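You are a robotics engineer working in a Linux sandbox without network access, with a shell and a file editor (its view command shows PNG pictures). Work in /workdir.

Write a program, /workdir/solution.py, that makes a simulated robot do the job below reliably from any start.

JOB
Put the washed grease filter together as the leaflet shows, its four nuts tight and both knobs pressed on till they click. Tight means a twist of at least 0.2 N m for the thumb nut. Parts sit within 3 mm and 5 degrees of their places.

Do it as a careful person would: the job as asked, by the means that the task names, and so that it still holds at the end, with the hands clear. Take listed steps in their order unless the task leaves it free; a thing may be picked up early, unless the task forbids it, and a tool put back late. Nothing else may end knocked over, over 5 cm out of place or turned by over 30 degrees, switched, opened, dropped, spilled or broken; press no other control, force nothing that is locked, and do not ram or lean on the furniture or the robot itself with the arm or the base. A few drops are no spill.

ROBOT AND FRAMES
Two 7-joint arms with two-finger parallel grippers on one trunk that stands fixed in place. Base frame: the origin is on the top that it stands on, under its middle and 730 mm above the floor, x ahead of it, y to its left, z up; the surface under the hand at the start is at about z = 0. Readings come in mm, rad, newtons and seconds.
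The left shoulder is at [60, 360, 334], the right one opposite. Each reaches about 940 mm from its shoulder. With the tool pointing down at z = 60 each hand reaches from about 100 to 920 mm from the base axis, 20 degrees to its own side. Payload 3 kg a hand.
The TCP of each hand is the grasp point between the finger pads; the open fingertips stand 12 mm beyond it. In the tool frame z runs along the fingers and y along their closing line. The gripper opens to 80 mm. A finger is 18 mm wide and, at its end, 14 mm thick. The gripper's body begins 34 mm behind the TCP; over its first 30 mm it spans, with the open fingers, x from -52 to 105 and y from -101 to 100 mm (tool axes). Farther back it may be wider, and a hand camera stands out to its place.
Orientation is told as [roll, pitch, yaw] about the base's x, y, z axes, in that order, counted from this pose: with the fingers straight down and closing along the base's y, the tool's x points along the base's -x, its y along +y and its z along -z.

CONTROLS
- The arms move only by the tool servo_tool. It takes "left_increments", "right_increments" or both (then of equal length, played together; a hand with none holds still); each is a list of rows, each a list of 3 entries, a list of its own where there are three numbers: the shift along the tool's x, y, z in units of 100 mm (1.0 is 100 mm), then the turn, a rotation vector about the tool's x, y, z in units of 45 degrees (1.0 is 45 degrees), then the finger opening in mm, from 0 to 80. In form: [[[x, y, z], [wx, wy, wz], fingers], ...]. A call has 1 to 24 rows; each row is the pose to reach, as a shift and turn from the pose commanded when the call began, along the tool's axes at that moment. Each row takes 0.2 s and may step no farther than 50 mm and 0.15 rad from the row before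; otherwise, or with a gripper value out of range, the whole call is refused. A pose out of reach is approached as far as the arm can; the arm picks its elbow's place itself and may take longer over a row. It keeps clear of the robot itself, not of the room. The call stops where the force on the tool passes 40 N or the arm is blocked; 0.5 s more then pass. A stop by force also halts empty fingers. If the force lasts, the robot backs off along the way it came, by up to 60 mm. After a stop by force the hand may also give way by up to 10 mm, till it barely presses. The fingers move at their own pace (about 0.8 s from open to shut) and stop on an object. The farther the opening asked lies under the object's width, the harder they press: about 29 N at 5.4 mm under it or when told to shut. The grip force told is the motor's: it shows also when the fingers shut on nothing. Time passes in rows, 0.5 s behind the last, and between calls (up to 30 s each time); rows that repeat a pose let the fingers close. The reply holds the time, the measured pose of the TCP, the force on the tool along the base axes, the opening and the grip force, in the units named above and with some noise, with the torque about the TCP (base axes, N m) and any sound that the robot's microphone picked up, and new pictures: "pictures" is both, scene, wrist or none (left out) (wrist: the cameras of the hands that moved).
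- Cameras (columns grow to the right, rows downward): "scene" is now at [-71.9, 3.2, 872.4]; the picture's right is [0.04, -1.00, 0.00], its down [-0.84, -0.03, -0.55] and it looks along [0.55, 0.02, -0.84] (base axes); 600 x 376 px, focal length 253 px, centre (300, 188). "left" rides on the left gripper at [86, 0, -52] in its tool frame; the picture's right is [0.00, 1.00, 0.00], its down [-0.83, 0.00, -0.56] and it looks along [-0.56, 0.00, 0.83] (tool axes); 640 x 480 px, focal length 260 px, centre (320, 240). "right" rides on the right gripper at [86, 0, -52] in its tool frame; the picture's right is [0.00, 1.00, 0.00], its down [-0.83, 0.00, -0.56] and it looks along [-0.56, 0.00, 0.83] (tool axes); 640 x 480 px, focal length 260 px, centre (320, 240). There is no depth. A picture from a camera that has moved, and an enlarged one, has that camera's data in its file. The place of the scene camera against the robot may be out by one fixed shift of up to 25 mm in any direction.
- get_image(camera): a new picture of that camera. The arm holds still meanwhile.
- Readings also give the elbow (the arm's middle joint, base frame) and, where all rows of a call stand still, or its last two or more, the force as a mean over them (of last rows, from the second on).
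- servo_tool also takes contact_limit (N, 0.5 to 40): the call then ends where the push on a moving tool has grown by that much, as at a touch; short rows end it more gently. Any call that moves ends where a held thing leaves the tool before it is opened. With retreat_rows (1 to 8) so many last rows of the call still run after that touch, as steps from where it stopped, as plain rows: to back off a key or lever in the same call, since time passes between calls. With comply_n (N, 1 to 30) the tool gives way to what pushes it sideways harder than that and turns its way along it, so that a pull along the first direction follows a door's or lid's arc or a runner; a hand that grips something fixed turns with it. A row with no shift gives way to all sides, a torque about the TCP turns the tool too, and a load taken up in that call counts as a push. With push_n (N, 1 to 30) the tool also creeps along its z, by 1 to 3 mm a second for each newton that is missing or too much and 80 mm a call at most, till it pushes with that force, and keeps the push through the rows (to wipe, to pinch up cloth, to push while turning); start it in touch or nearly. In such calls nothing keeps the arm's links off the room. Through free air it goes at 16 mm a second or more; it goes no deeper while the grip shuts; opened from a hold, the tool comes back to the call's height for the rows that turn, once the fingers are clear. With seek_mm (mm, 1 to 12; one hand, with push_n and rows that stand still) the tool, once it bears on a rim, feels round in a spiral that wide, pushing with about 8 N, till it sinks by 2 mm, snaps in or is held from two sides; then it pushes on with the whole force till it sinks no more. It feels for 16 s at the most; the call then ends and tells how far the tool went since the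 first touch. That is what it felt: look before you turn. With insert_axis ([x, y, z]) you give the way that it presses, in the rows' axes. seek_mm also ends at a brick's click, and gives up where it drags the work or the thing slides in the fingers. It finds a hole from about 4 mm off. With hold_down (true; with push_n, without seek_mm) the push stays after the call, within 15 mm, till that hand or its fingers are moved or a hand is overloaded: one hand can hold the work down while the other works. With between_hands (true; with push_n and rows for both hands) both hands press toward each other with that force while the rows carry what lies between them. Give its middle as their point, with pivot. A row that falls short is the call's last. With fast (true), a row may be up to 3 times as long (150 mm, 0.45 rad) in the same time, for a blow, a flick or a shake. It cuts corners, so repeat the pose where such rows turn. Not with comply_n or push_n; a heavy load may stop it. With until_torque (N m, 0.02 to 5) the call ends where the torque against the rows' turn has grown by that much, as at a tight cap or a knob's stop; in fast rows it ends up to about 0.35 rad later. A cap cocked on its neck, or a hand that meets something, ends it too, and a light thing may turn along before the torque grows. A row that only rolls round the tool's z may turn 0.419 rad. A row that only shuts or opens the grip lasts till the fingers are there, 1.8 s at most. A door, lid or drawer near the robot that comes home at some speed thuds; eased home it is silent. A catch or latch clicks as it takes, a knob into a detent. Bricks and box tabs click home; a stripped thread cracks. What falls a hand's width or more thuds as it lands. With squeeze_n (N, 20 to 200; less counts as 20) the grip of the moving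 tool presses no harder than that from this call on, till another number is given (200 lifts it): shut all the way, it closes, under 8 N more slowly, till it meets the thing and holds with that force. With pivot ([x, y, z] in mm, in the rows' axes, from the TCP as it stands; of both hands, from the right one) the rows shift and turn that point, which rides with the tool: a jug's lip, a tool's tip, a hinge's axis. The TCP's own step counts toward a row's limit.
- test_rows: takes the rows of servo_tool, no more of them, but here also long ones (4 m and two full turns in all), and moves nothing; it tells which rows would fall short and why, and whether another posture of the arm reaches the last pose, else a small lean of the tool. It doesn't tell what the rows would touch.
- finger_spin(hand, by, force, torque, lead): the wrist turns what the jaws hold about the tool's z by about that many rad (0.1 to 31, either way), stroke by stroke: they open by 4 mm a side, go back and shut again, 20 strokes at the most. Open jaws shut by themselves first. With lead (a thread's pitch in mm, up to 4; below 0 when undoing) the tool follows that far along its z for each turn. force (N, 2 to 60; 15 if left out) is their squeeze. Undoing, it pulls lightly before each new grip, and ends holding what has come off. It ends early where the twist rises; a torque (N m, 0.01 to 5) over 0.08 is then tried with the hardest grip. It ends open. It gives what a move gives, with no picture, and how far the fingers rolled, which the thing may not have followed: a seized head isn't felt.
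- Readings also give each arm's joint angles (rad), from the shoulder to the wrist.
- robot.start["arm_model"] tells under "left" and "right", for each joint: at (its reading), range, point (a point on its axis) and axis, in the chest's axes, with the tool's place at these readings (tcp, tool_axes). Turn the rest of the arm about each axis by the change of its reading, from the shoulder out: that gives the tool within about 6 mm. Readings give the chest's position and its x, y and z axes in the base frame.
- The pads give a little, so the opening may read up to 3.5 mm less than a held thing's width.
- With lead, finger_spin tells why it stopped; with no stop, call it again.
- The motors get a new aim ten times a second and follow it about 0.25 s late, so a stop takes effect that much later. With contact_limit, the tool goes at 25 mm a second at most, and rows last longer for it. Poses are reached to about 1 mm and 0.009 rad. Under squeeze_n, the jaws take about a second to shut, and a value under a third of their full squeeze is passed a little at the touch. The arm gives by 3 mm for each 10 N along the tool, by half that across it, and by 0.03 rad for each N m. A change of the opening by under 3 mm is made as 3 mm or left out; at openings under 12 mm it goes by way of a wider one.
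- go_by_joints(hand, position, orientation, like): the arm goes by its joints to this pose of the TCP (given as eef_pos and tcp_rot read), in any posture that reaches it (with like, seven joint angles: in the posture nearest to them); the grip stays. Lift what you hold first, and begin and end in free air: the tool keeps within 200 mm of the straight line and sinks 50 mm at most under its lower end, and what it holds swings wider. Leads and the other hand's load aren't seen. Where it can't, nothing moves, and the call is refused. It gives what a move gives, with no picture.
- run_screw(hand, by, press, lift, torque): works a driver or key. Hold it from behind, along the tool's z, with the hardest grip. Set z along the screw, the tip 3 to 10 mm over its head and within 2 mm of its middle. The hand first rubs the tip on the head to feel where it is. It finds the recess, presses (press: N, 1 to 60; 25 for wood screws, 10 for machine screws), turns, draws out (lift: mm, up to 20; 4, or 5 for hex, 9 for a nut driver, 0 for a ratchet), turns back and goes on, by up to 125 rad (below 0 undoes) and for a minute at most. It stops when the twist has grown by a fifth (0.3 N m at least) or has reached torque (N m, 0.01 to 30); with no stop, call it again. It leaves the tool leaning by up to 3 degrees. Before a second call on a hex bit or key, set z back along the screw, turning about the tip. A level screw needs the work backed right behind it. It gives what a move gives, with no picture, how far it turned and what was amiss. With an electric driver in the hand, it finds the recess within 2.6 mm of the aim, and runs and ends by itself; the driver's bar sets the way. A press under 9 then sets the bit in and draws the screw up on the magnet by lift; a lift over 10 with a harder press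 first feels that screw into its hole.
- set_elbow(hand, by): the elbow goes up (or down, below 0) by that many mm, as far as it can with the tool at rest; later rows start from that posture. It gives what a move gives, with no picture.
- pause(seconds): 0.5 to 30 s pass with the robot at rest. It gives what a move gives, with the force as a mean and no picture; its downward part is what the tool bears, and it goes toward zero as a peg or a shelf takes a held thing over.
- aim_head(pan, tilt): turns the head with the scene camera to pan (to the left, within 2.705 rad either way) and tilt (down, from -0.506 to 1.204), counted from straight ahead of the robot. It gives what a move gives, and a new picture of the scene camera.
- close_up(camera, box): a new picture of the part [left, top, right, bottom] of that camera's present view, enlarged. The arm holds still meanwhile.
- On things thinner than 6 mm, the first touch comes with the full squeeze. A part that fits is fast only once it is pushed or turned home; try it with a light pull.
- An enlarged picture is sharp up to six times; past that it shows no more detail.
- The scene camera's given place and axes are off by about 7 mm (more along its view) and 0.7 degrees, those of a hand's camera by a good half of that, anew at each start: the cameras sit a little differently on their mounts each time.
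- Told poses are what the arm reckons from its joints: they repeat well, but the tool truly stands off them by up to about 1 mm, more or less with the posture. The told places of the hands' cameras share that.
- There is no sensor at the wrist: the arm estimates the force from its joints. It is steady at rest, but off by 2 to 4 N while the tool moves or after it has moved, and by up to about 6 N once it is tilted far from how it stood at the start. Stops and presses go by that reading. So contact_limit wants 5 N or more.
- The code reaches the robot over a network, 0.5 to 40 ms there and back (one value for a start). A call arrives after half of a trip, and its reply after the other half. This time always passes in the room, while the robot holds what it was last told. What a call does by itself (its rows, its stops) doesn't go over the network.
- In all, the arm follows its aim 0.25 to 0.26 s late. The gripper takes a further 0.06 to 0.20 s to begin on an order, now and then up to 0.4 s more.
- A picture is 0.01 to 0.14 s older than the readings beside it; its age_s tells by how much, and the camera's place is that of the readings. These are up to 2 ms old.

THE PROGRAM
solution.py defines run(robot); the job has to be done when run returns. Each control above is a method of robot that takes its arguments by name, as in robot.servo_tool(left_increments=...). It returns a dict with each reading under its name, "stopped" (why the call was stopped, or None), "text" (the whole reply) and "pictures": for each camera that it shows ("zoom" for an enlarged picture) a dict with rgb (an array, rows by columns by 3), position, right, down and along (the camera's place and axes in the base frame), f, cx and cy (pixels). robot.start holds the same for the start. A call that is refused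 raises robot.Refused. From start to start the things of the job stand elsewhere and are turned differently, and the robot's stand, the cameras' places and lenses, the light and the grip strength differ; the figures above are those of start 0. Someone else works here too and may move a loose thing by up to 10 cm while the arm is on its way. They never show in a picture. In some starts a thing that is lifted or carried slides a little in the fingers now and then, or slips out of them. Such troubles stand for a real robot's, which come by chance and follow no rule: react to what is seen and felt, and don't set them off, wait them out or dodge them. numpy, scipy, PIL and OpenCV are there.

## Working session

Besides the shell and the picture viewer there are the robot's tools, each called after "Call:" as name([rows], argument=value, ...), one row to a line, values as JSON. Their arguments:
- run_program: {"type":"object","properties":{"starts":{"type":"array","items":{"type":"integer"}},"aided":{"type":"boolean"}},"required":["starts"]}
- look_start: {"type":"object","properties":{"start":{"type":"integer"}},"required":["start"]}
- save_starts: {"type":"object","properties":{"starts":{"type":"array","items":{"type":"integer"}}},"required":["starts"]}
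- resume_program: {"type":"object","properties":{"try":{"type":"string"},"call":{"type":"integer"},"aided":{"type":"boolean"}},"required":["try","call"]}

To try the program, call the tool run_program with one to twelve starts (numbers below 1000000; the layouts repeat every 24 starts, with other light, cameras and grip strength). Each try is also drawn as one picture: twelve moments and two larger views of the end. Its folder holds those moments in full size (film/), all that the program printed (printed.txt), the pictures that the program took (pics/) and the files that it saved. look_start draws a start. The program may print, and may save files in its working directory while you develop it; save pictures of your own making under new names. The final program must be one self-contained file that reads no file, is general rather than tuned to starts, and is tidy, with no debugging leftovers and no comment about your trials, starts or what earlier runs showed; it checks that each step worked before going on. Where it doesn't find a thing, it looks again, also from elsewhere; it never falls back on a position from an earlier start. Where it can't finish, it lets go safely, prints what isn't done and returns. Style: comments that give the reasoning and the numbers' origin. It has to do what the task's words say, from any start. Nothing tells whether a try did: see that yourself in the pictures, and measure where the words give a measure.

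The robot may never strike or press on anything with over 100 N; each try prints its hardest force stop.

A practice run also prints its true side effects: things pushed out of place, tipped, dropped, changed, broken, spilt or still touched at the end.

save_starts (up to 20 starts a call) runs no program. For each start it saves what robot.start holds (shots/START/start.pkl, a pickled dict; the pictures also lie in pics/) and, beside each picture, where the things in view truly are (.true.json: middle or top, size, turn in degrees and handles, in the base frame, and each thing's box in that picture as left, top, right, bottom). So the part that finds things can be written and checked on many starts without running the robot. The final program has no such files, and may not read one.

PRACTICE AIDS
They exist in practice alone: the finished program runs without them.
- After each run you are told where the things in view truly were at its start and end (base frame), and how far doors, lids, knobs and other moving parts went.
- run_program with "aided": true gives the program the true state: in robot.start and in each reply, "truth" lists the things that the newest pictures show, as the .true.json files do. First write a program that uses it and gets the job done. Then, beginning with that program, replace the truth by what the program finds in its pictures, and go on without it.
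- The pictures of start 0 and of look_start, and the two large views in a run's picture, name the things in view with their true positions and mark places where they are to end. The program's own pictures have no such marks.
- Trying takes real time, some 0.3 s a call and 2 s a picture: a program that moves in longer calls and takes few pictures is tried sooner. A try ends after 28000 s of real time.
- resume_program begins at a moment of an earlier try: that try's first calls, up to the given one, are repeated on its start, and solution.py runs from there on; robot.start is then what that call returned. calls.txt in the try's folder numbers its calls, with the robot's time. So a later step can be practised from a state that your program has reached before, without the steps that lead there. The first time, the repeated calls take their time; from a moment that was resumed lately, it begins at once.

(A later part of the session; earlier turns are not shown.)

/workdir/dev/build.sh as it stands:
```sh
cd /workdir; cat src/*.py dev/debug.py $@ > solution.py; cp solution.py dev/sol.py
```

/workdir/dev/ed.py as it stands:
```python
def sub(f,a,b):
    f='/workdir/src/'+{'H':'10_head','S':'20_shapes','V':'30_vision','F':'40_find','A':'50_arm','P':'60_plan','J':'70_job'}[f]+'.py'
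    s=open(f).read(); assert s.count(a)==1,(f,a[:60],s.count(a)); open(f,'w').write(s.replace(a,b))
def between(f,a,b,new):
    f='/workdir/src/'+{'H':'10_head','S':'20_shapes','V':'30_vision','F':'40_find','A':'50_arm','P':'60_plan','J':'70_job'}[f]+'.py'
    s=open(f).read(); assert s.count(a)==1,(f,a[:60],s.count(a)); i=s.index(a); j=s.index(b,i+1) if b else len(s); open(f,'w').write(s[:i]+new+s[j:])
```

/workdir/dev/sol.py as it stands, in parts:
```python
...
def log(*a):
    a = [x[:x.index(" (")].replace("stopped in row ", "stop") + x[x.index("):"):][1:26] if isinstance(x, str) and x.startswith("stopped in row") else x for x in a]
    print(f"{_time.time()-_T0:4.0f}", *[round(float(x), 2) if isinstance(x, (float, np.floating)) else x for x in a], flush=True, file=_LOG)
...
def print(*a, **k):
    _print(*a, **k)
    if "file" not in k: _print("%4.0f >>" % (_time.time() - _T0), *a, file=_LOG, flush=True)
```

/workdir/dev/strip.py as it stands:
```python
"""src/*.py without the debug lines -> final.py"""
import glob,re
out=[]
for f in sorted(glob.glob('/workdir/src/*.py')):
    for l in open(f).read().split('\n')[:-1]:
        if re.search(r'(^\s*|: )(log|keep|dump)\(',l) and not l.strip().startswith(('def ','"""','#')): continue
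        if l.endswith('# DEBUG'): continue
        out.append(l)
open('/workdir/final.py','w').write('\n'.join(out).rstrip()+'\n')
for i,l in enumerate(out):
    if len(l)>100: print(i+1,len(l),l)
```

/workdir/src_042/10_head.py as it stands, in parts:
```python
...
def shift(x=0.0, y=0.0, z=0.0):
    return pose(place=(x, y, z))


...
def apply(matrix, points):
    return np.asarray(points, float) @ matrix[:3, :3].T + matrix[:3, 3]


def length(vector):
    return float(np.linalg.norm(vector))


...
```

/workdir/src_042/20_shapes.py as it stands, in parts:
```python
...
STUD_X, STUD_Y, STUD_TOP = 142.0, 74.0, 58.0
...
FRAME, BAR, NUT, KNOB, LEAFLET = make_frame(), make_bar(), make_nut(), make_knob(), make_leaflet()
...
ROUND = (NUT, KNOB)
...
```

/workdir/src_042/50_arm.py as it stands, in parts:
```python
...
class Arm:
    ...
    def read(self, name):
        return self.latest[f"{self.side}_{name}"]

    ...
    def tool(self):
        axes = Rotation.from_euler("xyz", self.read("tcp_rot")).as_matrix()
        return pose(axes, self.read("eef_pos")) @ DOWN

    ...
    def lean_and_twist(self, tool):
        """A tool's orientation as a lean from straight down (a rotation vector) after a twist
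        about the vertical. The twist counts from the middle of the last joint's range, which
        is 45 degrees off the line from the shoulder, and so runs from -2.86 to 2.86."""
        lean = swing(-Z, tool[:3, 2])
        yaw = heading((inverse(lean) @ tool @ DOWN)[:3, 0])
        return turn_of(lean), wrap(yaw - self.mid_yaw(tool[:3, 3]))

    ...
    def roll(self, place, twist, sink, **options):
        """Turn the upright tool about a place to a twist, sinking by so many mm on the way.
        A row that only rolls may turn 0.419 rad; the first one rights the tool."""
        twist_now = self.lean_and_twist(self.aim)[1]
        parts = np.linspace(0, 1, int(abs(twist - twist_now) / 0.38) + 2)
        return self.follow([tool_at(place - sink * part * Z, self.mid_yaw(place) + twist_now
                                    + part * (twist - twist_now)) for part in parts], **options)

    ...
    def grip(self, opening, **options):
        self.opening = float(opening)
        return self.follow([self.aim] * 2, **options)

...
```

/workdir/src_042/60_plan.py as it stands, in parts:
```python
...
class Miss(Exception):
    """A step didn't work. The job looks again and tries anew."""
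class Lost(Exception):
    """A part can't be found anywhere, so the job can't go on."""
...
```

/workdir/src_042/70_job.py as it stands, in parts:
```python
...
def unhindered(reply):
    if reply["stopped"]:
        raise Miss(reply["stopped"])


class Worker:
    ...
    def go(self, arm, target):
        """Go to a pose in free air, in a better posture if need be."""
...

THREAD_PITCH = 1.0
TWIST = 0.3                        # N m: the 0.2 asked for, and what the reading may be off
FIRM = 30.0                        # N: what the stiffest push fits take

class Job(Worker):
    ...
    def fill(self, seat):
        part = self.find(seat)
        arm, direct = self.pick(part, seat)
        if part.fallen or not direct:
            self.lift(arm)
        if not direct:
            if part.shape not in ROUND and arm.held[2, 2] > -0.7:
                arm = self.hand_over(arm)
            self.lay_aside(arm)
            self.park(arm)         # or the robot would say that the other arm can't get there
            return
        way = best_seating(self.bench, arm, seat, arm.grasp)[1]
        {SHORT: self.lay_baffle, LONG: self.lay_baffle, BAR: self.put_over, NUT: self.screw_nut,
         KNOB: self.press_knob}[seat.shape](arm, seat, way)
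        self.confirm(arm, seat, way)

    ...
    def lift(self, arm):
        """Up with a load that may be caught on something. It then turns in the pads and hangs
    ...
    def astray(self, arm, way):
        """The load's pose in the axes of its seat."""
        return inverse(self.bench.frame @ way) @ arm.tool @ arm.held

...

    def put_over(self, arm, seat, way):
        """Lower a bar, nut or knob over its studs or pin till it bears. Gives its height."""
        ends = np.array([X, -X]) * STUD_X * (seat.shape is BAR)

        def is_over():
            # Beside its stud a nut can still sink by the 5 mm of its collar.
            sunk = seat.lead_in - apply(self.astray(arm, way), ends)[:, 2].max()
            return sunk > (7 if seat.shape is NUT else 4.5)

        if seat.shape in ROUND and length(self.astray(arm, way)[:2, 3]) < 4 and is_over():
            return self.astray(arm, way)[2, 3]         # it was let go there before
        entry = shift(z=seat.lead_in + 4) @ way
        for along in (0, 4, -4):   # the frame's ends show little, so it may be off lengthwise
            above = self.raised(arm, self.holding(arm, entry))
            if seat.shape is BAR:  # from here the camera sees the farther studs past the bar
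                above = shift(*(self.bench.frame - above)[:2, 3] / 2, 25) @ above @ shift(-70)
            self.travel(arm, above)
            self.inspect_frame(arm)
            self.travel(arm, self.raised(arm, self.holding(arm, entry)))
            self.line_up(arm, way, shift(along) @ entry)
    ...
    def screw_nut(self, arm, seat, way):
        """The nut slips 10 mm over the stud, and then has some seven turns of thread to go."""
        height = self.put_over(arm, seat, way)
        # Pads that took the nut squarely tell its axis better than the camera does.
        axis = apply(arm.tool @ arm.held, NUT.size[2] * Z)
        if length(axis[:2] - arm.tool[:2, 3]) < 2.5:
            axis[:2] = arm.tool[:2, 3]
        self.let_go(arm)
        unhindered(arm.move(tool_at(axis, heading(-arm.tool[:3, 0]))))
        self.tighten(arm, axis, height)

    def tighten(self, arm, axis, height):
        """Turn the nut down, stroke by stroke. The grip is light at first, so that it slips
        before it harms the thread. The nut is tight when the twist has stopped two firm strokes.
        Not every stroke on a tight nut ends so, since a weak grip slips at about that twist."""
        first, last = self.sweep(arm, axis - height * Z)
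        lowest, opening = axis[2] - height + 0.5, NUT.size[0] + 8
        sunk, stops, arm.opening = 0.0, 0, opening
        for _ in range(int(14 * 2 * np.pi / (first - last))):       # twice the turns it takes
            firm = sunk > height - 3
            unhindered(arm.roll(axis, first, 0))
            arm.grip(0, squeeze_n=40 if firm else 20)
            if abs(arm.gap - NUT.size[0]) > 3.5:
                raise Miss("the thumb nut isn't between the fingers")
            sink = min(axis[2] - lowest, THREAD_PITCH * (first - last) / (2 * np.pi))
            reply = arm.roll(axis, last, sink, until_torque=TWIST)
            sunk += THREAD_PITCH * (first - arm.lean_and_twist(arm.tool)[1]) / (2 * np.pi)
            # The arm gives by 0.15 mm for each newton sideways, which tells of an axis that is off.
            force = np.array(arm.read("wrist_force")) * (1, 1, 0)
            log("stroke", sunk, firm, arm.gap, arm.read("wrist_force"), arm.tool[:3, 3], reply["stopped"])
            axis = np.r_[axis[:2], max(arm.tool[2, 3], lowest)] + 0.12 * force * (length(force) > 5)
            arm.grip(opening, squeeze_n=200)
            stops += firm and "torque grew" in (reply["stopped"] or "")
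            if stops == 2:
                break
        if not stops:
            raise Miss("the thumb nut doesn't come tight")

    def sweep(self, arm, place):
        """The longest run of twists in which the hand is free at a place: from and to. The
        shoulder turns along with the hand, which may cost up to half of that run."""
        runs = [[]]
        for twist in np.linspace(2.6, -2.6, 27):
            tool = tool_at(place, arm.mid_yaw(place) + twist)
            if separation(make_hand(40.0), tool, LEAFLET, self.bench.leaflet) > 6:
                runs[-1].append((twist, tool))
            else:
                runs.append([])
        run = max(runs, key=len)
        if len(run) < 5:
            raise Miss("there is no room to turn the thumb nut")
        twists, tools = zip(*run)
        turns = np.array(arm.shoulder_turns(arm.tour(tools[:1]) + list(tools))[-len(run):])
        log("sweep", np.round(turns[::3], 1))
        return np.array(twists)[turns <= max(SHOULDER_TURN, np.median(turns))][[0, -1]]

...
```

```bash
cd /workdir; grep -m1 -B8 -A9 " stroke " runs/039_start56/log.txt | cut -c1-150; grep "confirm thumb" runs/039_start56/log.txt | cut -c1-110; python3 - <<'E'
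L=[l.split() for l in open('/workdir/runs/039_start56/calls.txt')]
run=0
for i,l in enumerate(L):
    if l[3].startswith('servo'): run+=1
    else:
        if run>20: print('servo run',L[i-run][0],'..',L[i-1][0], [round(float(L[j][1])-float(L[j-1][1]),1) for j in range(i-run,i)])
        run=0
E
```

```text
k131 1191 pick left True (0.0 0.0 14.5|-0.0 -0.0 -90.0) 39.0
1193 inspect thumb nut 0.8 (432.8 331.4 9.4|-2.1 0.1 -0.5) was (432.5 331.6 8.6|-0.0 -0.0 -0.0)
k132 1200 shut 25.2 35.8 (0.8 -0.2 -0.9|0.1 0.1 -0.1)
1208 load 0.81 (0.4 -0.0 0.3|-0.1 0.4 0.0) in hand (0.5 0.0 14.8|-0 gap 25.2
k133 1208 frame 0.64 161 (-1.6 -1.2 0.0|-0.2 -0.1 0.1) q3 0.13 sag 1
k134 1214 load 0.8 (0.0 -0.1 0.1|-0.0 0.1 0.0) in hand (0.5 -0.1 14.9|- gap 25.2
k135 1221 lowered [0.6, 0.3, -0.8] (0.1 0.2 5.8|0.1 0.1 -0.0)
1221 over True (0.1 0.2 5.8|0.1 0.1 -0.0)
1239 stroke 0.83 False 24.8 [4.3, -6.2, -0.4] [360.8  53.   72.4] None
1260 stroke 1.25 False 24.8 [2.9, -0.5, -0.9] [360.2  52.3  72.6] stop10: the torque grew by the 
1277 stroke 1.62 False 24.8 [0.3, 0.3, 0.9] [360.7  52.1  72.1] stop8: the torque grew by the 
1294 stroke 2.44 False 25.3 [-1.7, 0.8, 0.4] [360.   54.5  70.8] None
1312 stroke 3.27 False 24.8 [-2.0, -2.5, 0.2] [360.4  53.5  69.6] None
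1332 stroke 3.64 True 24.6 [0.8, 0.3, -1.0] [360.8  52.2  69. ] stop8: the torque grew by the 
1353 stroke 4.24 True 25.1 [-0.7, 1.1, 0.1] [359.1  53.1  68.3] stop12: the torque grew by the 
1359 confirm thumb nut 0.58 (0.6 -0.9 2.6|-0.2 0.9 -0.0) frame 0.68
k136 k137 1365 inspect thumb nut 0.66 (645.1 263.2 8.9|-0.6 2.2 -0.8) was (644.5 262.5 8.1|0.1 -1.6 0.0)
k138 1366 pick left True (0.0 0.0 14.5|-0.0 -0.0 -165.0) 39.0
1359 confirm thumb nut 0.58 (0.6 -0.9 2.6|-0.2 0.9 -0.0) frame 0.68
1626 confirm thumb nut 0.64 (0.9 1.2 1.4|-1.2 -0.1 -0.0) frame 0.67
1956 confirm thumb nut 0.67 (-1.0 -0.5 1.1|0.5 -1.0 -0.0) frame 0.65
2201 confirm thumb nut 0.6 (0.5 -0.9 0.2|0.6 0.3 0.0) frame 0.75
servo run 396 .. 429 [0.8, 0.7, 2.4, 1.1, 0.7, 2.1, 1.3, 3.5, 2.0, 3.5, 1.5, 3.2, 1.1, 2.1, 1.4, 3.1, 1.5, 2.1, 1.5, 4.0, 1.1, 3.6, 1.5, 3.5, 1.1, 3.5, 1.1, 3.1, 1.3, 2.1, 1.2, 4.7, 1.1, 0.9]
servo run 450 .. 497 [0.8, 0.7, 0.8, 1.5, 3.0, 1.1, 0.7, 1.9, 1.5, 3.5, 1.6, 3.5, 1.5, 5.5, 1.1, 3.5, 1.3, 5.0, 1.1, 2.9, 1.3, 4.1, 1.1, 3.5, 2.8, 4.0, 1.8, 3.6, 1.3, 3.9, 1.3, 3.5, 1.1, 3.5, 1.2, 3.5, 1.1, 2.8, 1.1, 2.5, 1.3, 3.9, 1.1, 3.6, 1.1, 1.0, 1.1, 1.0]
servo run 570 .. 613 [0.8, 0.7, 0.7, 1.5, 4.4, 1.2, 0.7, 2.3, 1.5, 4.3, 1.9, 3.5, 1.5, 5.1, 1.8, 3.5, 1.6, 4.4, 1.1, 3.5, 1.5, 3.5, 1.1, 3.6, 1.1, 3.5, 1.1, 3.5, 1.3, 3.5, 1.2, 3.5, 1.1, 3.5, 1.1, 3.5, 1.1, 1.9, 1.1, 1.7, 1.1, 1.0, 1.1, 0.9]
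servo run 663 .. 704 [0.7, 0.8, 2.2, 1.1, 0.8, 2.1, 1.3, 3.5, 0.9, 3.5, 1.5, 3.6, 1.1, 3.7, 1.5, 3.5, 1.1, 3.5, 1.6, 3.9, 1.1, 3.5, 1.5, 3.5, 1.1, 3.5, 1.4, 3.5, 1.1, 3.5, 1.1, 3.5, 1.1, 3.5, 1.2, 1.8, 1.3, 1.7, 1.1, 1.0, 1.1, 0.9]
```

```bash
cd /workdir; cat > /tmp/e4.py <<'E'
from ed import *
between("J","    def tighten(","    def sweep(",'''    def tighten(self, arm, axis, height):
        """Turn the nut down, stroke by stroke. The grip is light at first, so that it slips
        before it harms the thread. The torque that the arm reckons as it moves may rise by
        itself, so a stop proves nothing. A short stroke follows that isn't stopped, and the
        twist is measured at rest: as the torque that falls away when the fingers open."""
        first, last = self.sweep(arm, axis - height * Z)
        lowest, opening = axis[2] - height + 0.5, NUT.size[0] + 8
        sunk, stopped, arm.opening = 0.0, False, opening
        for _ in range(int(14 * 2 * np.pi / (first - last))):       # twice the turns it takes
            firm = sunk > height - 3
            unhindered(arm.roll(axis, first, 0))
            arm.grip(0, squeeze_n=40 if firm else 20)
            if abs(arm.gap - NUT.size[0]) > 3.5:
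                raise Miss("the thumb nut isn't between the fingers")
            if firm and stopped:
                stopped = arm.roll(axis, first - 0.35, 0)["stopped"]
            else:
                sink = min(axis[2] - lowest, THREAD_PITCH * (first - last) / (2 * np.pi))
                stopped = arm.roll(axis, last, sink, until_torque=TWIST)["stopped"]
            sunk += THREAD_PITCH * (first - arm.lean_and_twist(arm.tool)[1]) / (2 * np.pi)
            force, wound = np.array(arm.read("wrist_force")) * (1, 1, 0), arm.read("torque")[2]
            # The arm gives by 0.15 mm for each newton sideways, which tells of an axis that is off.
            axis = np.r_[axis[:2], max(arm.tool[2, 3], lowest)] + 0.12 * force * (length(force) > 5)
            arm.grip(opening, squeeze_n=200)
            twist = wound - arm.read("torque")[2]
            log("stroke", sunk, firm, "twist %.3f wound %.3f" % (twist, wound), force, arm.tool[:3, 3], stopped)
            if firm and not stopped and twist > TIGHT:
                return
        raise Miss("the thumb nut doesn't come tight")

''')
sub("J","""TWIST = 0.3                        # N m: the 0.2 asked for, and what the reading may be off
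""","""TIGHT = 0.22                       # N m: the 0.2 asked for, and the noise of readings at rest
TWIST = 0.3                        # N m: ends a stroke; more than the reading mostly wanders
""")
E
PYTHONPATH=dev python3 /tmp/e4.py; cat > dev/r11.py <<'E'
_run = run
def run(robot):
    global make_seats
    _ms = make_seats
    def make_seats():
        seats = _ms()
        for s in seats[:FILLED]: s.filled = True
        return seats
    plain_fill = Job.fill
    def fill(self, seat):
        if seat.shape is KNOB: raise Lost("enough")
        plain_fill(self, seat)
    Job.fill = fill
    _run(robot)
FILLED = 11
E
sh dev/build.sh dev/r11.py; sed -n '376,397p' runs/039_start56/calls.txt | awk '{printf "%s:%s:%s ", $1,$2,substr($4,1,5)}'; grep -h " shut " runs/039_start*/log.txt -m1 -H | cut -c1-70;  grep -h " shut " runs/042_start*/log.txt -m1 -H | cut -c1-70
```

```text
376:529.3:close 377:530.0:test_ 378:532.8:servo 379:532.8:close 380:534.3:test_ 381:535.2:servo 382:535.2:close 383:535.9:servo 384:536.7:servo 385:537.4:servo 386:540.5:servo 387:541.6:servo 388:542.8:servo 389:544.9:servo 390:544.9:close 391:544.9:close 392:545.8:servo 393:546.6:servo 394:547.6:servo 395:547.6:close 396:548.4:servo 397:549.1:servo runs/039_start48/log.txt:k2  375 shut 1.9 36.2 (-0.8 -0.4 -0.1|-0.1 0.
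runs/039_start49/log.txt:k2  360 shut 1.9 28.9 (-0.3 0.4 -0.0|-0.2 -0.
runs/039_start50/log.txt:k2  360 shut 1.7 37.7 (-0.7 0.2 -0.5|-0.1 -0.
runs/039_start51/log.txt:k2  337 shut 1.8 40.8 (-0.5 -0.2 0.0|-0.0 0.1
runs/039_start52/log.txt:k2  377 shut 2.0 34.3 (-0.3 -1.0 -0.1|0.1 -0.
runs/039_start53/log.txt:k2  347 shut 2.0 20.9 (-0.5 0.2 0.1|-0.0 0.0 
runs/039_start54/log.txt:k2  369 shut 2.0 28.9 (0.2 0.1 -0.5|0.1 0.2 -
runs/039_start55/log.txt:k2  379 shut 2.0 31.6 (-0.3 0.2 -0.5|-0.0 0.1
runs/039_start56/log.txt:k2  371 shut 1.9 36.0 (0.0 0.5 -0.2|-0.2 0.1 
runs/039_start57/log.txt:k2  375 shut 2.0 23.1 (0.4 0.1 -0.1|0.1 -0.1 
runs/039_start58/log.txt:k2  340 shut 1.8 40.7 (0.0 -0.3 0.4|-0.1 0.2 
runs/039_start59/log.txt:k2  387 shut 2.1 28.8 (-0.7 -0.3 0.3|0.0 -0.0
runs/042_start72/log.txt:k2  215 shut 2.0 37.6 (-0.2 -0.1 -0.1|0.1 0.0
runs/042_start73/log.txt:k2  235 shut 2.1 23.7 (0.1 -0.1 -0.4|0.1 0.0 
runs/042_start74/log.txt:k2  204 shut 1.8 38.7 (0.1 0.6 0.0|-0.1 0.0 -
runs/042_start75/log.txt:k2  244 shut 1.9 45.5 (0.7 0.3 -0.4|-0.1 0.1 
runs/042_start76/log.txt:k2  233 shut 2.1 30.4 (-0.3 -0.2 -0.2|0.1 -0.
runs/042_start77/log.txt:k2  272 shut 1.7 37.9 (-0.2 -0.1 -0.3|0.1 0.1
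runs/042_start78/log.txt:k7  305 shut 2.0 28.1 (-0.5 0.1 -0.4|-0.2 0.0
runs/042_start79/log.txt:k2  264 shut 1.7 36.8 (0.0 -0.1 -0.2|0.2 0.2 
runs/042_start80/log.txt:k2  271 shut 1.9 33.8 (0.0 -0.2 -0.1|0.2 0.1 
runs/042_start81/log.txt:k2  221 shut 2.0 26.1 (0.3 0.6 0.4|0.1 0.2 0.
runs/042_start82/log.txt:k2  143 shut 1.8 35.7 (-0.3 0.1 -0.5|-0.1 -0.
runs/042_start83/log.txt:k2  229 shut 2.1 33.1 (0.2 -0.6 0.2|-0.0 0.2 
```

Call:
resume_program(try="039_start56", call=376)

```text
start 56: the program ran to its end; ended at 1311 s after 499 calls; force stops 0; side effects: none; picture: runs/043_start56/film.png
truly, at the start (base frame, mm): filter frame middle [435.0, -87.0, 37.0], turned 90.0 degrees; short baffle middle [628.0, -344.0, 16.0], turned -180.0 degrees; short baffle middle [577.0, -516.0, 16.0], turned -171.0 degrees; short baffle middle [531.0, -359.0, 16.0], turned -177.0 degrees; short baffle middle [430.0, -345.0, 16.0], turned -180.0 degrees; short baffle middle [364.0, -346.0, 16.0], turned -180.0 degrees; long baffle middle [594.0, 185.0, 16.0], turned -180.0 degrees; long baffle middle [524.0, 185.0, 16.0], turned -180.0 degrees; long baffle middle [454.0, 185.0, 16.0], turned -180.0 degrees; long baffle middle [384.0, 185.0, 16.0], turned -180.0 degrees; clamp bar middle [630.0, -86.0, 18.0], turned 90.0 degrees; clamp bar middle [574.0, -87.0, 18.0], turned 90.0 degrees; lifting knob middle [388.0, -488.0, 20.0], turned -37.0 degrees; lifting knob middle [267.0, -386.0, 12.0], turned 167.0 degrees; thumb nut middle [677.0, 199.0, 12.0], turned -5.0 degrees; thumb nut middle [514.0, 388.0, 13.0], turned -175.0 degrees
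truly, at the end (base frame, mm): filter frame middle [439.0, -100.0, 37.0], turned 90.0 degrees; short baffle middle [439.0, -44.0, 24.0], turned 90.0 degrees; short baffle middle [440.0, -100.0, 24.0], turned -90.0 degrees; short baffle middle [439.0, -156.0, 24.0], turned -90.0 degrees; short baffle middle [439.0, -212.0, 24.0], turned -90.0 degrees; short baffle middle [439.0, 12.0, 24.0], turned 90.0 degrees; long baffle middle [440.0, -73.0, 32.0], turned -90.0 degrees; long baffle middle [439.0, -129.0, 32.0], turned -90.0 degrees; long baffle middle [439.0, -184.0, 32.0], turned -90.0 degrees; long baffle middle [440.0, -16.0, 32.0], turned -90.0 degrees; clamp bar middle [513.0, -101.0, 49.0], turned 90.0 degrees; clamp bar middle [365.0, -99.0, 49.0], turned 90.0 degrees; lifting knob middle [388.0, -488.0, 20.0], turned -37.0 degrees; lifting knob middle [267.0, -386.0, 12.0], turned 167.0 degrees; thumb nut middle [512.0, -242.0, 57.0], turned -63.0 degrees; thumb nut middle [514.0, 40.0, 57.0], turned -150.0 degrees
Trying again: the thumb nut doesn't come tight.
Trying again: stopped in row 5 (right hand): the held thing left the tool; the commanded pose is now the measured one.
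Trying again: stopped in row 1 (right hand): the held thing left the tool; the commanded pose is now the measured one.
Giving up: enough.
Not done: knob, knob.
```

```bash
cd /workdir; grep -E "stroke|confirm|>>|over|sweep|pick" runs/043_start56/log.txt | cut -c1-150
```

```text
k1  713 pick left True (0.0 0.0 14.5|0.0 0.0 75.0) 39.0
 751 over True (0.5 1.6 5.4|-0.1 0.1 -0.2)
 754 sweep [0.9 0.8 0.7 0.5 0.4 0.3 0.2 0.  0.1]
 776 stroke 0.83 False twist 0.010 wound -0.090 [ 5.9 -6.  -0. ] [361.1  52.6  72.7] None
 791 stroke 1.66 False twist -0.020 wound -0.010 [-2.1  0.8 -0. ] [359.8  54.6  71.9] None
 807 stroke 2.48 False twist 0.010 wound -0.040 [-0.3  0.2 -0. ] [359.9  54.3  71.7] None
 824 stroke 3.31 True twist 0.010 wound -0.030 [ 0.2  0.5 -0. ] [360.1  53.9  71. ] None
 840 stroke 4.14 True twist 0.000 wound -0.140 [0.5 0.7 0. ] [360.   54.4  70.3] None
 855 stroke 4.97 True twist -0.030 wound -0.010 [ 1.   0.1 -0. ] [359.8  54.2  69.9] None
 874 stroke 5.79 True twist -0.060 wound 0.110 [ 1.6  0.2 -0. ] [359.9  54.3  69.3] None
 885 stroke 6.08 True twist 0.060 wound 0.050 [-0.2  1.9 -0. ] [360.5  53.4  69.3] stop8: the torque grew by the 
 893 stroke 6.13 True twist 0.260 wound 0.160 [-6.   3.2 -0. ] [360.   53.6  68.8] None
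 897 confirm thumb nut 0.77 (0.1 0.3 -1.3|1.0 -0.4 0.0) frame 0.75
k8  902 pick left True (0.0 0.0 14.5|0.0 0.0 45.0) 39.0
 929 over True (0.1 -0.3 6.1|-0.1 0.1 0.1)
 931 sweep [1.2 1.1 1.  0.9 0.8 0.7 0.6 0.5 0.4]
 945 stroke 0.83 False twist 0.000 wound -0.180 [-1.4  1.8  0. ] [ 361.8 -228.6   71.9] None
 965 stroke 1.66 False twist -0.020 wound 0.000 [ 0.9  0.2 -0. ] [ 361.6 -227.9   70.5] None
 985 stroke 2.48 False twist 0.000 wound -0.100 [ 0.4  0.6 -0. ] [ 361.7 -227.8   69.3] None
1004 stroke 3.31 False twist 0.000 wound -0.130 [ 0.2  4.5 -0. ] [ 361.6 -228.    68.4] None
1021 stroke 4.14 True twist -0.020 wound 0.190 [-1.1  0.6  0. ] [ 361.7 -228.1   67.3] None
1045 stroke 4.97 True twist 0.000 wound -0.070 [ 1.3  0.7 -0. ] [ 361.4 -227.9   66.4] None
1058 stroke 5.07 True twist 0.050 wound -0.040 [ 0.   0.2 -0. ] [ 361.8 -227.9   67.1] stop4: the torque grew by the 
1068 stroke 5.13 True twist -0.050 wound -0.090 [ 1.2  0.1 -0. ] [ 361.8 -228.1   66.9] None
1092 stroke 5.96 True twist 0.110 wound 0.030 [ 0.  -0.7 -0. ] [ 361.6 -227.8   66.7] None
1107 stroke 6.13 True twist 0.090 wound 0.040 [-0.2  0.2  0. ] [ 361.2 -228.    66.9] stop5: the torque grew by the 
1118 stroke 6.18 True twist -0.070 wound -0.160 [ 2.1  0.3 -0. ] [ 361.7 -228.2   66.5] None
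1129 stroke 6.19 True twist 0.110 wound 0.040 [-2.2  1.5  0. ] [ 361.4 -228.2   66.7] stop3: the torque grew by the 
1138 stroke 6.25 True twist -0.070 wound -0.250 [-0.2 -0.7 -0. ] [ 361.8 -228.1   66.6] None
1147 stroke 6.26 True twist 0.020 wound 0.030 [-3.4  2.8  0. ] [ 361.9 -227.1   67.1] stop3: the torque grew by the 
1155 stroke 6.32 True twist 0.230 wound 0.020 [-1.7  1.7  0. ] [ 361.9 -228.3   66.8] None
1160 confirm thumb nut 0.7 (-0.2 -1.3 0.7|0.3 0.6 -0.0) frame 0.71
k15 1168 pick left False (0.0 -3.6 12.7|32.6 -32.5 85.7) 39.0
k18 1261 pick left True (0.0 0.0 14.5|-0.0 -0.0 -120.0) 39.0
1286 over True (-0.1 0.0 7.0|0.1 -0.1 -0.1)
1288 sweep [1.4 1.3 1.1 1.  0.9 0.8 0.7 0.5 0.4]
1310 stroke 0.76 False twist -0.010 wound -0.120 [-1.6  5.  -0. ] [507.5  54.8  70.8] None
1325 stroke 1.53 False twist -0.020 wound -0.070 [-3.5  1.6 -0. ] [508.4  54.7  70.1] None
1341 stroke 2.29 False twist -0.040 wound 0.030 [-2.1  1.8 -0. ] [508.6  54.7  69.5] None
1356 stroke 3.06 False twist 0.010 wound 0.070 [ 0.3  0.1 -0. ] [507.9  54.3  69. ] None
1371 stroke 3.82 False twist -0.040 wound -0.170 [-1.8  0.8 -0. ] [508.4  54.4  68.4] None
1387 stroke 4.59 False twist -0.050 wound 0.100 [ 2.2  0.5 -0. ] [507.5  54.6  67.4] None
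1407 stroke 5.35 True twist -0.020 wound -0.100 [0.7 1.5 0. ] [507.8  54.7  66. ] None
1425 stroke 6.12 True twist -0.050 wound -0.020 [ 0.   0.2 -0. ] [508.1  54.3  65.7] None
1439 stroke 6.22 True twist -0.060 wound -0.010 [-1.7  0.9 -0. ] [508.5  54.8  65.5] stop5: the torque grew by the 
1448 stroke 6.27 True twist 0.490 wound 0.410 [-1.8  0.2 -0. ] [507.5  54.6  65.4] None
1454 confirm thumb nut 0.75 (-0.2 -0.7 -0.6|-0.2 1.5 -0.0) frame 0.8
k25 1461 pick left False (-1.7 0.0 14.1|-0.0 -16.4 -0.1) 39.0
k28 1505 pick right True (0.0 0.0 14.5|0.0 0.0 -15.0) 39.0
1544 over True (1.3 0.4 4.9|0.2 0.2 0.3)
1546 sweep [0.6 0.4 0.3 0.2 0.1 0.1 0.2 0.3 0.5]
1564 stroke 0.83 False twist 0.110 wound 0.010 [-0.4 -0.2  0. ] [ 508.  -227.1   70.4] None
1582 stroke 1.66 False twist 0.080 wound -0.050 [-1.1  0.1 -0. ] [ 508.1 -227.3   69. ] None
1604 stroke 2.48 False twist -0.050 wound -0.140 [-0.6 -1.1 -0. ] [ 508.  -226.5   67.9] None
1621 stroke 3.31 True twist 0.040 wound -0.010 [-1.6 -2.   0. ] [ 507.9 -227.1   66.5] None
1639 stroke 4.14 True twist 0.090 wound -0.060 [-2.7 -0.4 -0. ] [ 508.1 -227.    66.7] None
1658 stroke 4.97 True twist -0.040 wound -0.090 [-0.8  0.4 -0. ] [ 508.3 -227.1   66.5] None
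1674 stroke 5.8 True twist -0.100 wound -0.080 [-1.7 -0.1  0. ] [ 508.1 -227.2   66.7] None
1685 stroke 6.05 True twist 0.220 wound 0.120 [-0.8 -4.5 -0. ] [ 508.1 -227.    66.1] stop7: the torque grew by the 
1692 stroke 6.1 True twist 0.140 wound 0.010 [ 0.7 -4.5 -0. ] [ 507.3 -225.9   66.3] None
1699 stroke 6.12 True twist -0.010 wound -0.080 [-2.9 -1.6  0. ] [ 507.7 -227.1   65.8] stop3: the torque grew by the 
1705 stroke 6.17 True twist 0.180 wound 0.180 [ 0.2 -2.3 -0. ] [ 507.9 -226.7   66.6] None
1724 stroke 7.0 True twist -0.020 wound -0.190 [-4.6 -2.8  0. ] [ 508.5 -226.5   67. ] None
1744 stroke 7.83 True twist 0.100 wound -0.010 [-2.2 -2.3  0. ] [ 507.5 -226.8   66.4] None
1755 stroke 7.84 True twist 0.250 wound 0.140 [-0.7 -1.9  0. ] [ 508.4 -227.2   66.8] stop3: the torque grew by the 
1764 stroke 7.9 True twist 0.100 wound -0.060 [ 2.6 -1.9  0. ] [ 508.2 -227.5   66.4] None
1772 stroke 7.91 True twist 0.110 wound 0.200 [-1.6 -1.2 -0. ] [ 508.2 -227.3   66.3] stop3: the torque grew by the 
1772 >> Trying again: the thumb nut doesn't come tight.
k36 1813 pick right True (0.0 0.0 14.5|0.0 0.0 75.0) 39.0
k38 1830 >> Trying again: stopped in row 5 (right hand): the held thing left the tool; the commanded pose is now the measured one.
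k42 1862 pick right True (0.0 0.0 14.5|0.0 0.0 90.0) 39.0
k46 1892 >> Trying again: stopped in row 1 (right hand): the held thing left the tool; the commanded pose is now the measured one.
k50 1932 pick right True (0.0 0.0 14.5|0.0 0.0 90.0) 39.0
2004 over True (1.1 -2.4 4.4|-0.1 0.1 0.1)
2013 sweep [0.5 0.4 0.3 0.1 0.  0.1 0.2 0.4 0.5]
2043 stroke 0.83 False twist -0.090 wound -0.120 [-2.  -2.8 -0. ] [ 512.6 -241.6   68.7] None
2087 stroke 1.66 False twist -0.060 wound -0.040 [-5. -3. -0.] [ 512.5 -241.8   67.7] None
2108 stroke 1.66 True twist 0.340 wound 0.130 [-2.3  0.5  0. ] [ 512.2 -240.9   66.9] stop3: the torque grew by the 
2123 stroke 1.72 True twist 0.180 wound 0.100 [-1.6  3.   0. ] [ 511.8 -240.6   66.8] None
2135 stroke 1.73 True twist 0.190 wound 0.090 [-1.   1.1  0. ] [ 511.7 -241.1   66.8] stop3: the torque grew by the 
2149 stroke 1.79 True twist 0.240 wound 0.120 [-2.7  0.6  0. ] [ 512.3 -241.7   66.3] None
2155 confirm thumb nut 0.61 (0.6 1.5 1.0|0.7 -0.1 0.0) frame 0.78
k56 k57 2155 >> Giving up: enough.
2171 >> Not done: knob, knob.
```

```bash
cd /workdir; cp src_042/70_job.py src/70_job.py; cat > /tmp/e5.py <<'E'
from ed import *
between("J","    def tighten(","    def sweep(",'''    def tighten(self, arm, axis, height):
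        """Turn the nut down, stroke by stroke. The grip is light at first, so that it slips
        before it harms the thread. The nut is tight when the twist has stopped firm strokes twice,
        the last one at its very start, or else three times. The twist that the moving arm reckons
        can also rise by itself, so a later stop counts only once the thread is used up. And not
        every stroke on a tight nut is stopped, since a weak grip slips at about that twist."""
        first, last = self.sweep(arm, axis - height * Z)
        lowest, opening = axis[2] - height + 0.5, NUT.size[0] + 8
        turns, stops, arm.opening = 0.0, 0, opening
        for _ in range(int(2.5 * THREAD_TURNS * 2 * np.pi / (first - last))):
            firm = turns * THREAD_PITCH > height - 3
            unhindered(arm.roll(axis, first, 0))
            arm.grip(0, squeeze_n=40 if firm else 20)
            if abs(arm.gap - NUT.size[0]) > 3.5:
                raise Miss("the thumb nut isn't between the fingers")
            sink = min(axis[2] - lowest, THREAD_PITCH * (first - last) / (2 * np.pi))
            reply = arm.roll(axis, last, sink, until_torque=TWIST)
            stroke = first - arm.lean_and_twist(arm.tool)[1]
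            turns += stroke / (2 * np.pi)
            # The arm gives by 0.15 mm for each newton sideways, which tells of an axis that is off.
            force = np.array(arm.read("wrist_force")) * (1, 1, 0)
            log("stroke", turns, firm, "turned %.2f" % stroke, arm.gap, arm.read("wrist_force"), arm.tool[:3, 3], reply["stopped"])
            axis = np.r_[axis[:2], max(arm.tool[2, 3], lowest)] + 0.12 * force * (length(force) > 5)
            arm.grip(opening, squeeze_n=200)
            if firm and "torque grew" in (reply["stopped"] or ""):
                at_once = stroke < 0.8         # the arm runs on by 0.5 rad after a stop
                stops += at_once or turns > THREAD_TURNS - 0.1
                if stops >= (2 if at_once else 3):
                    return
        if not stops:
            raise Miss("the thumb nut doesn't come tight")

''')
sub("J","THREAD_PITCH = 1.0\n","THREAD_PITCH, THREAD_TURNS = 1.0, 6            # the turns from where the nut first bears\n")
sub("J",'''"""The nut slips 10 mm over the stud, and then has some seven turns of thread to go."""''','''"""The nut slips 10 mm over the stud before it meets the thread."""''')
sub("J","""        if part.fallen or not direct:
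            self.lift(arm)
""","""        if not direct or (part.fallen and not self.is_on(arm, seat)):
            self.lift(arm)
""")
between("J","    def put_over(","        entry = shift(z=seat.lead_in + 4)",'''    def is_over(self, arm, seat):
        """Whether the bar, nut or knob in hand has sunk over its studs or pin. Beside its stud
        a nut can still sink by the 5 mm of its collar."""
        ends = np.array([X, -X]) * STUD_X * (seat.shape is BAR)
        sunk = seat.lead_in - apply(self.astray(arm, seat.place), ends)[:, 2].max()
        return sunk > (7 if seat.shape is NUT else 4.5)

    def is_on(self, arm, seat):
        """Whether a nut or knob was taken right at its seat. It may be fast there already, and
        lifting it would then lift the frame."""
        return (seat.shape in ROUND and length(self.astray(arm, seat.place)[:2, 3]) < 6
                and self.is_over(arm, seat))

    def put_over(self, arm, seat, way):
        """Lower a bar, nut or knob over its studs or pin till it bears. Gives its height."""
        if self.is_on(arm, seat):
            return self.astray(arm, way)[2, 3]
''')
s=open('/workdir/src/70_job.py').read()
print(s.count("is_over()")); open('/workdir/src/70_job.py','w').write(s.replace("is_over()","self.is_over(arm, seat)"))
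E
PYTHONPATH=dev python3 /tmp/e5.py; python3 dev/strip.py; python3 dev/lint.py; grep -n -B14 -m1 "Q1" runs/042_start79/log.txt | cut -c1-170; grep -c Q1 runs/042_start79/log.txt;  grep "Q1" runs/042_start79/log.txt | cut -c1-120 | head -24; grep "Q1" runs/042_start80/log.txt | cut -c1-120 | head
```

```text
3
96-k73  750 frame 0.65 330 (1.2 0.3 -0.1|-0.1 0.1 0.1) q3 -0.16 sag 1
97-k74  756 load 0.89 (0.1 0.1 0.3|-0.1 -0.2 -0.1) in hand (0.8 -0.1 14.8|0 gap 35.7
98-k75  756 frame 0.59 214 (-0.6 -0.0 -0.0|-0.2 -0.0 0.1) q3 -0.14 sag 1
99-k76  767 load 0.81 (-0.2 0.0 0.1|0.2 -0.0 0.1) in hand (0.5 -0.1 14.9|0 gap 35.7
100-k77  767 frame 0.71 104 (-0.0 -0.5 -0.1|0.1 -0.2 -0.0) q3 -0.05 sag 1
101-k78  767 seated None [1.1, 1.0, -0.2] (0.0 0.2 0.1|0.1 0.2 -0.2)
102- 774 confirm long baffle 0.65 (-0.3 0.1 0.4|0.2 0.3 0.3) frame 0.69
103-k79 k80  782 untwisted [0.3, 0.0, -0.3, 2.0, 0.0, 1.1, -0.0] (620.0 -360.1 343.7|0.1 -0.1 0.1)
104- 820 parts t0.9(331 317) t0.8(475 433) c0.8(583 22) t0.8(484 349) c0.8(639 22) t0.7(660 312) k0.7(635 -341) k0.6(414 -380)
105- 859 parts t0.9(485 350) t0.9(331 317) t0.8(475 433) c0.8(583 22) c0.8(639 22) t0.7(660 312) k0.7(635 -341) k0.6(414 -380) l0.6(336 478)
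106- 882 inspect long baffle 0.78 (338.2 477.2 6.5|-5.4 3.0 137.5) was (337.4 477.9 7.1|-7.3 -1.8 137.4)
107-k81  885 pick left True (0.0 0.0 15.0|0.0 0.0 180.0) 50.0
108- 888 inspect long baffle 0.84 (339.5 477.4 7.2|-5.7 2.8 137.5) was (338.2 477.2 6.5|-5.4 3.0 137.5)
109-k82  894 shut 35.7 37.0 (-0.8 0.3 0.0|0.1 0.1 0.0)
110: 902 Q1 left servo_tool [ 1.5  0.3 -1.7  2.9  1.   0.4 -1.9] (366.5 489.1 104.1|-2.3 -4.8 -42.4)
11
 902 Q1 left servo_tool [ 1.5  0.3 -1.7  2.9  1.   0.4 -1.9] (366.5 489.1 104.1|-2.3 -4.8 -42.4)
 904 Q1 left set_elbow [ 1.8  0.1 -2.   2.9  0.7  0.3 -1.7] (366.5 489.6 104.0|-2.3 -4.7 -42.3)
 906 Q1 left servo_tool [ 1.9  0.2 -1.9  2.9  0.9  0.3 -1.5] (379.8 415.8 103.8|-1.8 -4.6 -35.2)
 908 Q1 left set_elbow [ 2.1  0.2 -2.1  2.9  0.7  0.3 -1.3] (379.6 416.5 103.7|-1.8 -4.6 -35.3)
 909 Q1 left servo_tool [ 2.2  0.2 -1.9  2.9  0.8  0.3 -1. ] (392.7 342.8 104.2|-1.2 -4.5 -28.2)
 910 Q1 left set_elbow [ 2.3  0.1 -2.1  2.9  0.7  0.2 -0.9] (392.5 343.1 104.0|-1.3 -4.4 -28.2)
 912 Q1 left servo_tool [ 2.1  0.1 -1.8  2.9  0.5  0.2 -0.5] (405.5 270.0 104.6|-0.7 -4.8 -21.3)
 914 Q1 left servo_tool [ 1.7  0.2 -1.2  2.8  0.5  0.2 -0.1] (419.5 197.4 104.8|-0.4 -5.0 -14.0)
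 915 Q1 left servo_tool [ 1.7  0.3 -1.   2.6  0.6  0.3  0. ] (431.3 124.4 104.1|-0.2 -5.3 -6.8)
 917 Q1 left set_elbow [ 1.4  0.2 -0.8  2.6  0.3  0.3  0.2] (431.8 125.0 104.6|-0.1 -5.3 -6.8)
 919 Q1 left servo_tool [ 1.5  0.3 -0.7  2.5  0.4  0.4  0.4] (444.9 51.9 104.8|0.2 -5.7 0.4)
k146 k147 2115 Q1 right servo_tool [-1.4  0.3  1.7  2.4 -0.4  0.8 -3.1] (511.8 -215.8 218.7|0.1 0.2 -151.0)
2116 Q1 right set_elbow [-1.6  0.1  1.9  2.4 -0.2  0.8 -3.2] (512.0 -215.6 218.9|0.2 0.0 -151.0)
2117 Q1 right servo_tool [-1.7  0.2  1.9  2.3 -0.2  0.9 -3.3] (547.5 -264.2 260.9|0.2 0.0 -151.0)
2118 Q1 right set_elbow [-1.7  0.2  1.9  2.3 -0.2  0.9 -3.3] (547.5 -263.7 260.6|0.1 -0.1 -151.0)
2118 Q1 right servo_tool [-1.7  0.1  1.8  2.2 -0.2  1.  -3.4] (583.2 -312.3 302.5|0.1 0.2 -150.9)
2119 Q1 right servo_tool [-1.4  0.2  1.4  2.  -0.2  1.1 -3.5] (619.4 -359.8 344.3|0.1 0.2 -150.9)
```

```bash
cd /workdir; cat > dev/r12.py <<'E'
_run = run
def run(robot):
    global make_seats
    _ms = make_seats
    def make_seats():
        seats = _ms()
        for s in seats[:11]: s.filled = True
        return seats
    plain, n = Job.tighten, [0]
    def tighten(self, *a):
        plain(self, *a); n[0] += 1
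        if n[0] == 2: raise Miss("TEST: pretend not tight")
    Job.tighten = tighten
    pp, m = Job.push, [0]
    def push(self, arm, force, **o):
        if force == FIRM:
            m[0] += 1
            if m[0] == 1: force = 2
        return pp(self, arm, force, **o)
    Job.push = push
    _run(robot)
E
sh dev/build.sh dev/r12.py
```

```text
(no output)
```

Call:
resume_program(try="039_start56", call=376)

```text
start 56: the program ran to its end; ended at 1459 s after 605 calls; force stops 0; side effects: none; picture: runs/044_start56/film.png
truly, at the start (base frame, mm): filter frame middle [435.0, -87.0, 37.0], turned 90.0 degrees; short baffle middle [628.0, -344.0, 16.0], turned -180.0 degrees; short baffle middle [577.0, -516.0, 16.0], turned -171.0 degrees; short baffle middle [531.0, -359.0, 16.0], turned -177.0 degrees; short baffle middle [430.0, -345.0, 16.0], turned -180.0 degrees; short baffle middle [364.0, -346.0, 16.0], turned -180.0 degrees; long baffle middle [594.0, 185.0, 16.0], turned -180.0 degrees; long baffle middle [524.0, 185.0, 16.0], turned -180.0 degrees; long baffle middle [454.0, 185.0, 16.0], turned -180.0 degrees; long baffle middle [384.0, 185.0, 16.0], turned -180.0 degrees; clamp bar middle [630.0, -86.0, 18.0], turned 90.0 degrees; clamp bar middle [574.0, -87.0, 18.0], turned 90.0 degrees; lifting knob middle [388.0, -488.0, 20.0], turned -37.0 degrees; lifting knob middle [267.0, -386.0, 12.0], turned 167.0 degrees; thumb nut middle [677.0, 199.0, 12.0], turned -5.0 degrees; thumb nut middle [514.0, 388.0, 13.0], turned -175.0 degrees
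truly, at the end (base frame, mm): filter frame middle [434.0, -87.0, 37.0], turned 90.0 degrees; short baffle middle [434.0, -31.0, 24.0], turned 90.0 degrees; short baffle middle [434.0, -86.0, 24.0], turned -90.0 degrees; short baffle middle [435.0, -142.0, 24.0], turned -90.0 degrees; short baffle middle [435.0, -198.0, 24.0], turned -90.0 degrees; short baffle middle [433.0, 25.0, 24.0], turned 90.0 degrees; long baffle middle [434.0, -59.0, 32.0], turned -90.0 degrees; long baffle middle [434.0, -115.0, 32.0], turned -90.0 degrees; long baffle middle [434.0, -170.0, 32.0], turned -90.0 degrees; long baffle middle [434.0, -3.0, 32.0], turned -90.0 degrees; clamp bar middle [508.0, -87.0, 49.0], turned 90.0 degrees; clamp bar middle [360.0, -86.0, 49.0], turned 90.0 degrees; lifting knob middle [508.0, -87.0, 61.0], turned 54.0 degrees; lifting knob middle [360.0, -86.0, 61.0], turned 63.0 degrees; thumb nut middle [508.0, -228.0, 57.0], turned -61.0 degrees; thumb nut middle [508.0, 54.0, 57.0], turned 46.0 degrees
Trying again: stopped in row 17 (left hand): the held thing left the tool; the commanded pose is now the measured one.
Trying again: TEST: pretend not tight.
Trying again: a knob doesn't lie as it was thought to.
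The filter is together.
```

```bash
cd /workdir; grep -E "stroke.*stop|confirm|>>|push 2|push 30|pick" runs/044_start56/log.txt | sed 's/\[[^]]*\] \[[^]]*\]//' | cut -c1-130
```

```text
k1   79 pick left True (0.0 0.0 14.5|0.0 0.0 75.0) 39.0
  97 >> Trying again: stopped in row 17 (left hand): the held thing left the tool; the commanded pose is now the measured one.
k6  126 pick left False (0.0 -6.4 12.1|43.9 44.0 -81.9) 39.0
k9  175 pick right True (0.0 0.0 14.5|0.0 0.0 0.0) 39.0
 451 stroke 6.06 True turned 1.66 25.0  stop7: the torque grew by the 
 467 stroke 6.07 True turned 0.03 24.9  stop3: the torque grew by the 
 479 confirm thumb nut 0.55 (-0.8 -0.2 0.5|0.0 -0.3 -0.0) frame 0.58
k16  528 pick left True (0.0 0.0 14.5|0.0 0.0 0.0) 39.0
 769 stroke 6.1 True turned 1.54 24.4  stop6: the torque grew by the 
 779 stroke 6.17 True turned 0.48 24.4  stop3: the torque grew by the 
 781 >> Trying again: TEST: pretend not tight.
k24  819 pick right True (0.0 0.0 14.5|0.0 0.0 0.0) 39.0
 857 stroke 0.83 True turned 0.04 24.8  stop3: the torque grew by the 
 868 stroke 0.85 True turned 0.08 24.8  stop3: the torque grew by the 
 880 confirm thumb nut 0.74 (0.7 0.4 -0.3|-0.3 -0.3 0.0) frame 0.9
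k28  917 pick left False (0.0 -3.6 12.7|32.5 -32.5 85.7) 39.0
k31  994 pick left True (0.0 0.0 14.5|0.0 0.0 45.0) 39.0
1233 stroke 6.12 True turned 2.00 24.8  stop8: the torque grew by the 
1248 stroke 6.19 True turned 0.47 24.8  stop3: the torque grew by the 
1257 confirm thumb nut 0.75 (-0.3 0.9 -1.4|0.5 -1.2 -0.0) frame 0.83
k38 1265 pick left False (-1.8 0.0 14.1|-0.0 -16.8 -0.1) 39.0
k41 1333 pick right True (0.0 0.0 14.5|0.0 0.0 -15.0) 39.0
1555 stroke 6.05 True turned 1.55 24.8  stop7: the torque grew by the 
1584 stroke 6.88 True turned 0.06 24.9  stop3: the torque grew by the 
1591 confirm thumb nut 0.68 (0.5 -0.4 -0.6|0.3 -1.2 -0.0) frame 0.75
k48 1619 pick right False (2.0 -0.8 6.9|156.2 -30.0 64.7) 41.0
k51 1666 >> Trying again: a knob doesn't lie as it was thought to.
k55 1793 pick left False (1.7 -1.4 18.5|16.1 45.2 -36.9) 41.0
k58 1831 pick left True (0.0 0.0 20.5|0.0 0.0 -30.0) 41.0
1872 push 2 {'comply_n': 3} None None None
1881 push 30.0 {} None snap None
1886 confirm knob 0.57 (-0.4 -0.9 0.3|0.2 0.3 -0.0) frame 0.74
k65 1900 pick right True (0.0 0.0 20.5|0.0 0.0 0.0) 41.0
1940 push 30.0 {'comply_n': 3} None snap None
1948 confirm knob 0.68 (2.4 -1.2 -0.8|-0.0 0.1 0.0) frame 0.74
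k70 k71 1953 >> The filter is together.
```

```bash
cd /workdir; python3 dev/strip.py; grep -nE "[0-9]" final.py | wc -l; sed -n '1,30p' final.py >/dev/null; grep -nE "^\s*(def|class) " -A1 final.py | grep -B1 -vE '"""|^--|def |class ' | grep -E "def |class " | cut -c1-70 | awk '{printf "%s; ", $0}' | sed 's/  */ /g'
```

```text
779
27:def pose(axes=np.eye(3), place=(0, 0, 0)):; 34:def shift(x=0.0, y=0.0, z=0.0):; 38:def turn(vector):; 42:def turn_of(matrix):; 46:def inverse(matrix):; 50:def apply(matrix, points):; 54:def length(vector):; 58:def unit(vector):; 62:def angle_between(a, b):; 72:def heading(vector):; 76:def wrap(angle):; 90: def __init__(self, name, step, middle=(0, 0, 0)):; 95: def add_box(self, corner, opposite):; 98: def add_cylinder(self, x, y, radius, low, high, outlined=True):; 103: def line(self, start, end, step=None):; 109: def add_edge(self, points, tangents):; 112: def add_line(self, start, end, step=None):; 115: def add_ring(self, x, y, radius, z):; 218:def make_baffle(name, size, open_up):; 250:def make_nut():; 261:def make_knob():; 285:def make_mat():; 356: def __init__(self, picture, mount=np.eye(4), screens=()):; 366: def camera(self):; 370: def eye(self):; 373: def project(self, points):; 378: def frames(self, points):; 382: def sees(self, points, others=()):; 408:def sample(image, pixels):; 460: def __init__(self, shape, guess, views, reaches, slack=(10, 10; 487: def middle(self):; 490: def matches(self, views, reach, others):; 497: def ranked(places, reaches):; 513: def __init__(self, view, height):; 523: def point(self, cell):; 527: def edge_field(self):; 736: def __init__(self, shape, place, merit, fallen=False):; 742: def middle(self):; 804: def covers(fit, other):; 899:def is_known(shape, place, things):; 957:def tool_at(place, yaw=0.0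, pitch=0.0):; 964: def __init__(self, robot, side, latest):; 972: def read(self, name):; 976: def tool(self):; 981: def gap(self):; 995: def call(self, control, **arguments):; 1008: def mid_yaw(self, place):; 1022: def rows(self, poses):; 1071: def tour(self, targets, step=40.0, turn_step=0.12):; 1141: def move_by(self, vector, step=40.0, **options):; 1192: def grip(self, opening, **options):; 1196: def snap(self, box):; 1200: def view(self, picture):; 1214: def look_all(self):; 1223: def evened(tile, own_edge, other_edge):; 1244: def __init__(self, shape, x, y, z, first_touch):; 1263: def __init__(self):; 1267: def seated(self, frame):; 1270: def wanted(self, shape):; 1273: def things(self, but=None):; 1277: def over_ground(self, shape, place):; 1298: def __init__(self, tool, width, play, cost):; 1487: def merit(spot):; 1492: def is_easy(tool):; 1495: def is_free(place):; 1499: def options(ways, choosy):; 1532:def corners(shape, place):; 1538:def unhindered(reply):; 1546: def __init__(self, robot):; 1553: def other(self, arm):; 1575: def berth(stations):; 1618: def park(self, arm):; 1647: def note_furnishings(self, views):; 1675: def note_parts(self, view):; 1794: def work(self):; 1809: def fill(self, seat):; 1842: def free_hand(self, arm):; 1935: def lay_aside(self, arm):; 1978: def slanted(slant, short_by, height):; 2003: def push(self, arm, force, **options):; 2158:def run(robot):; 
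```

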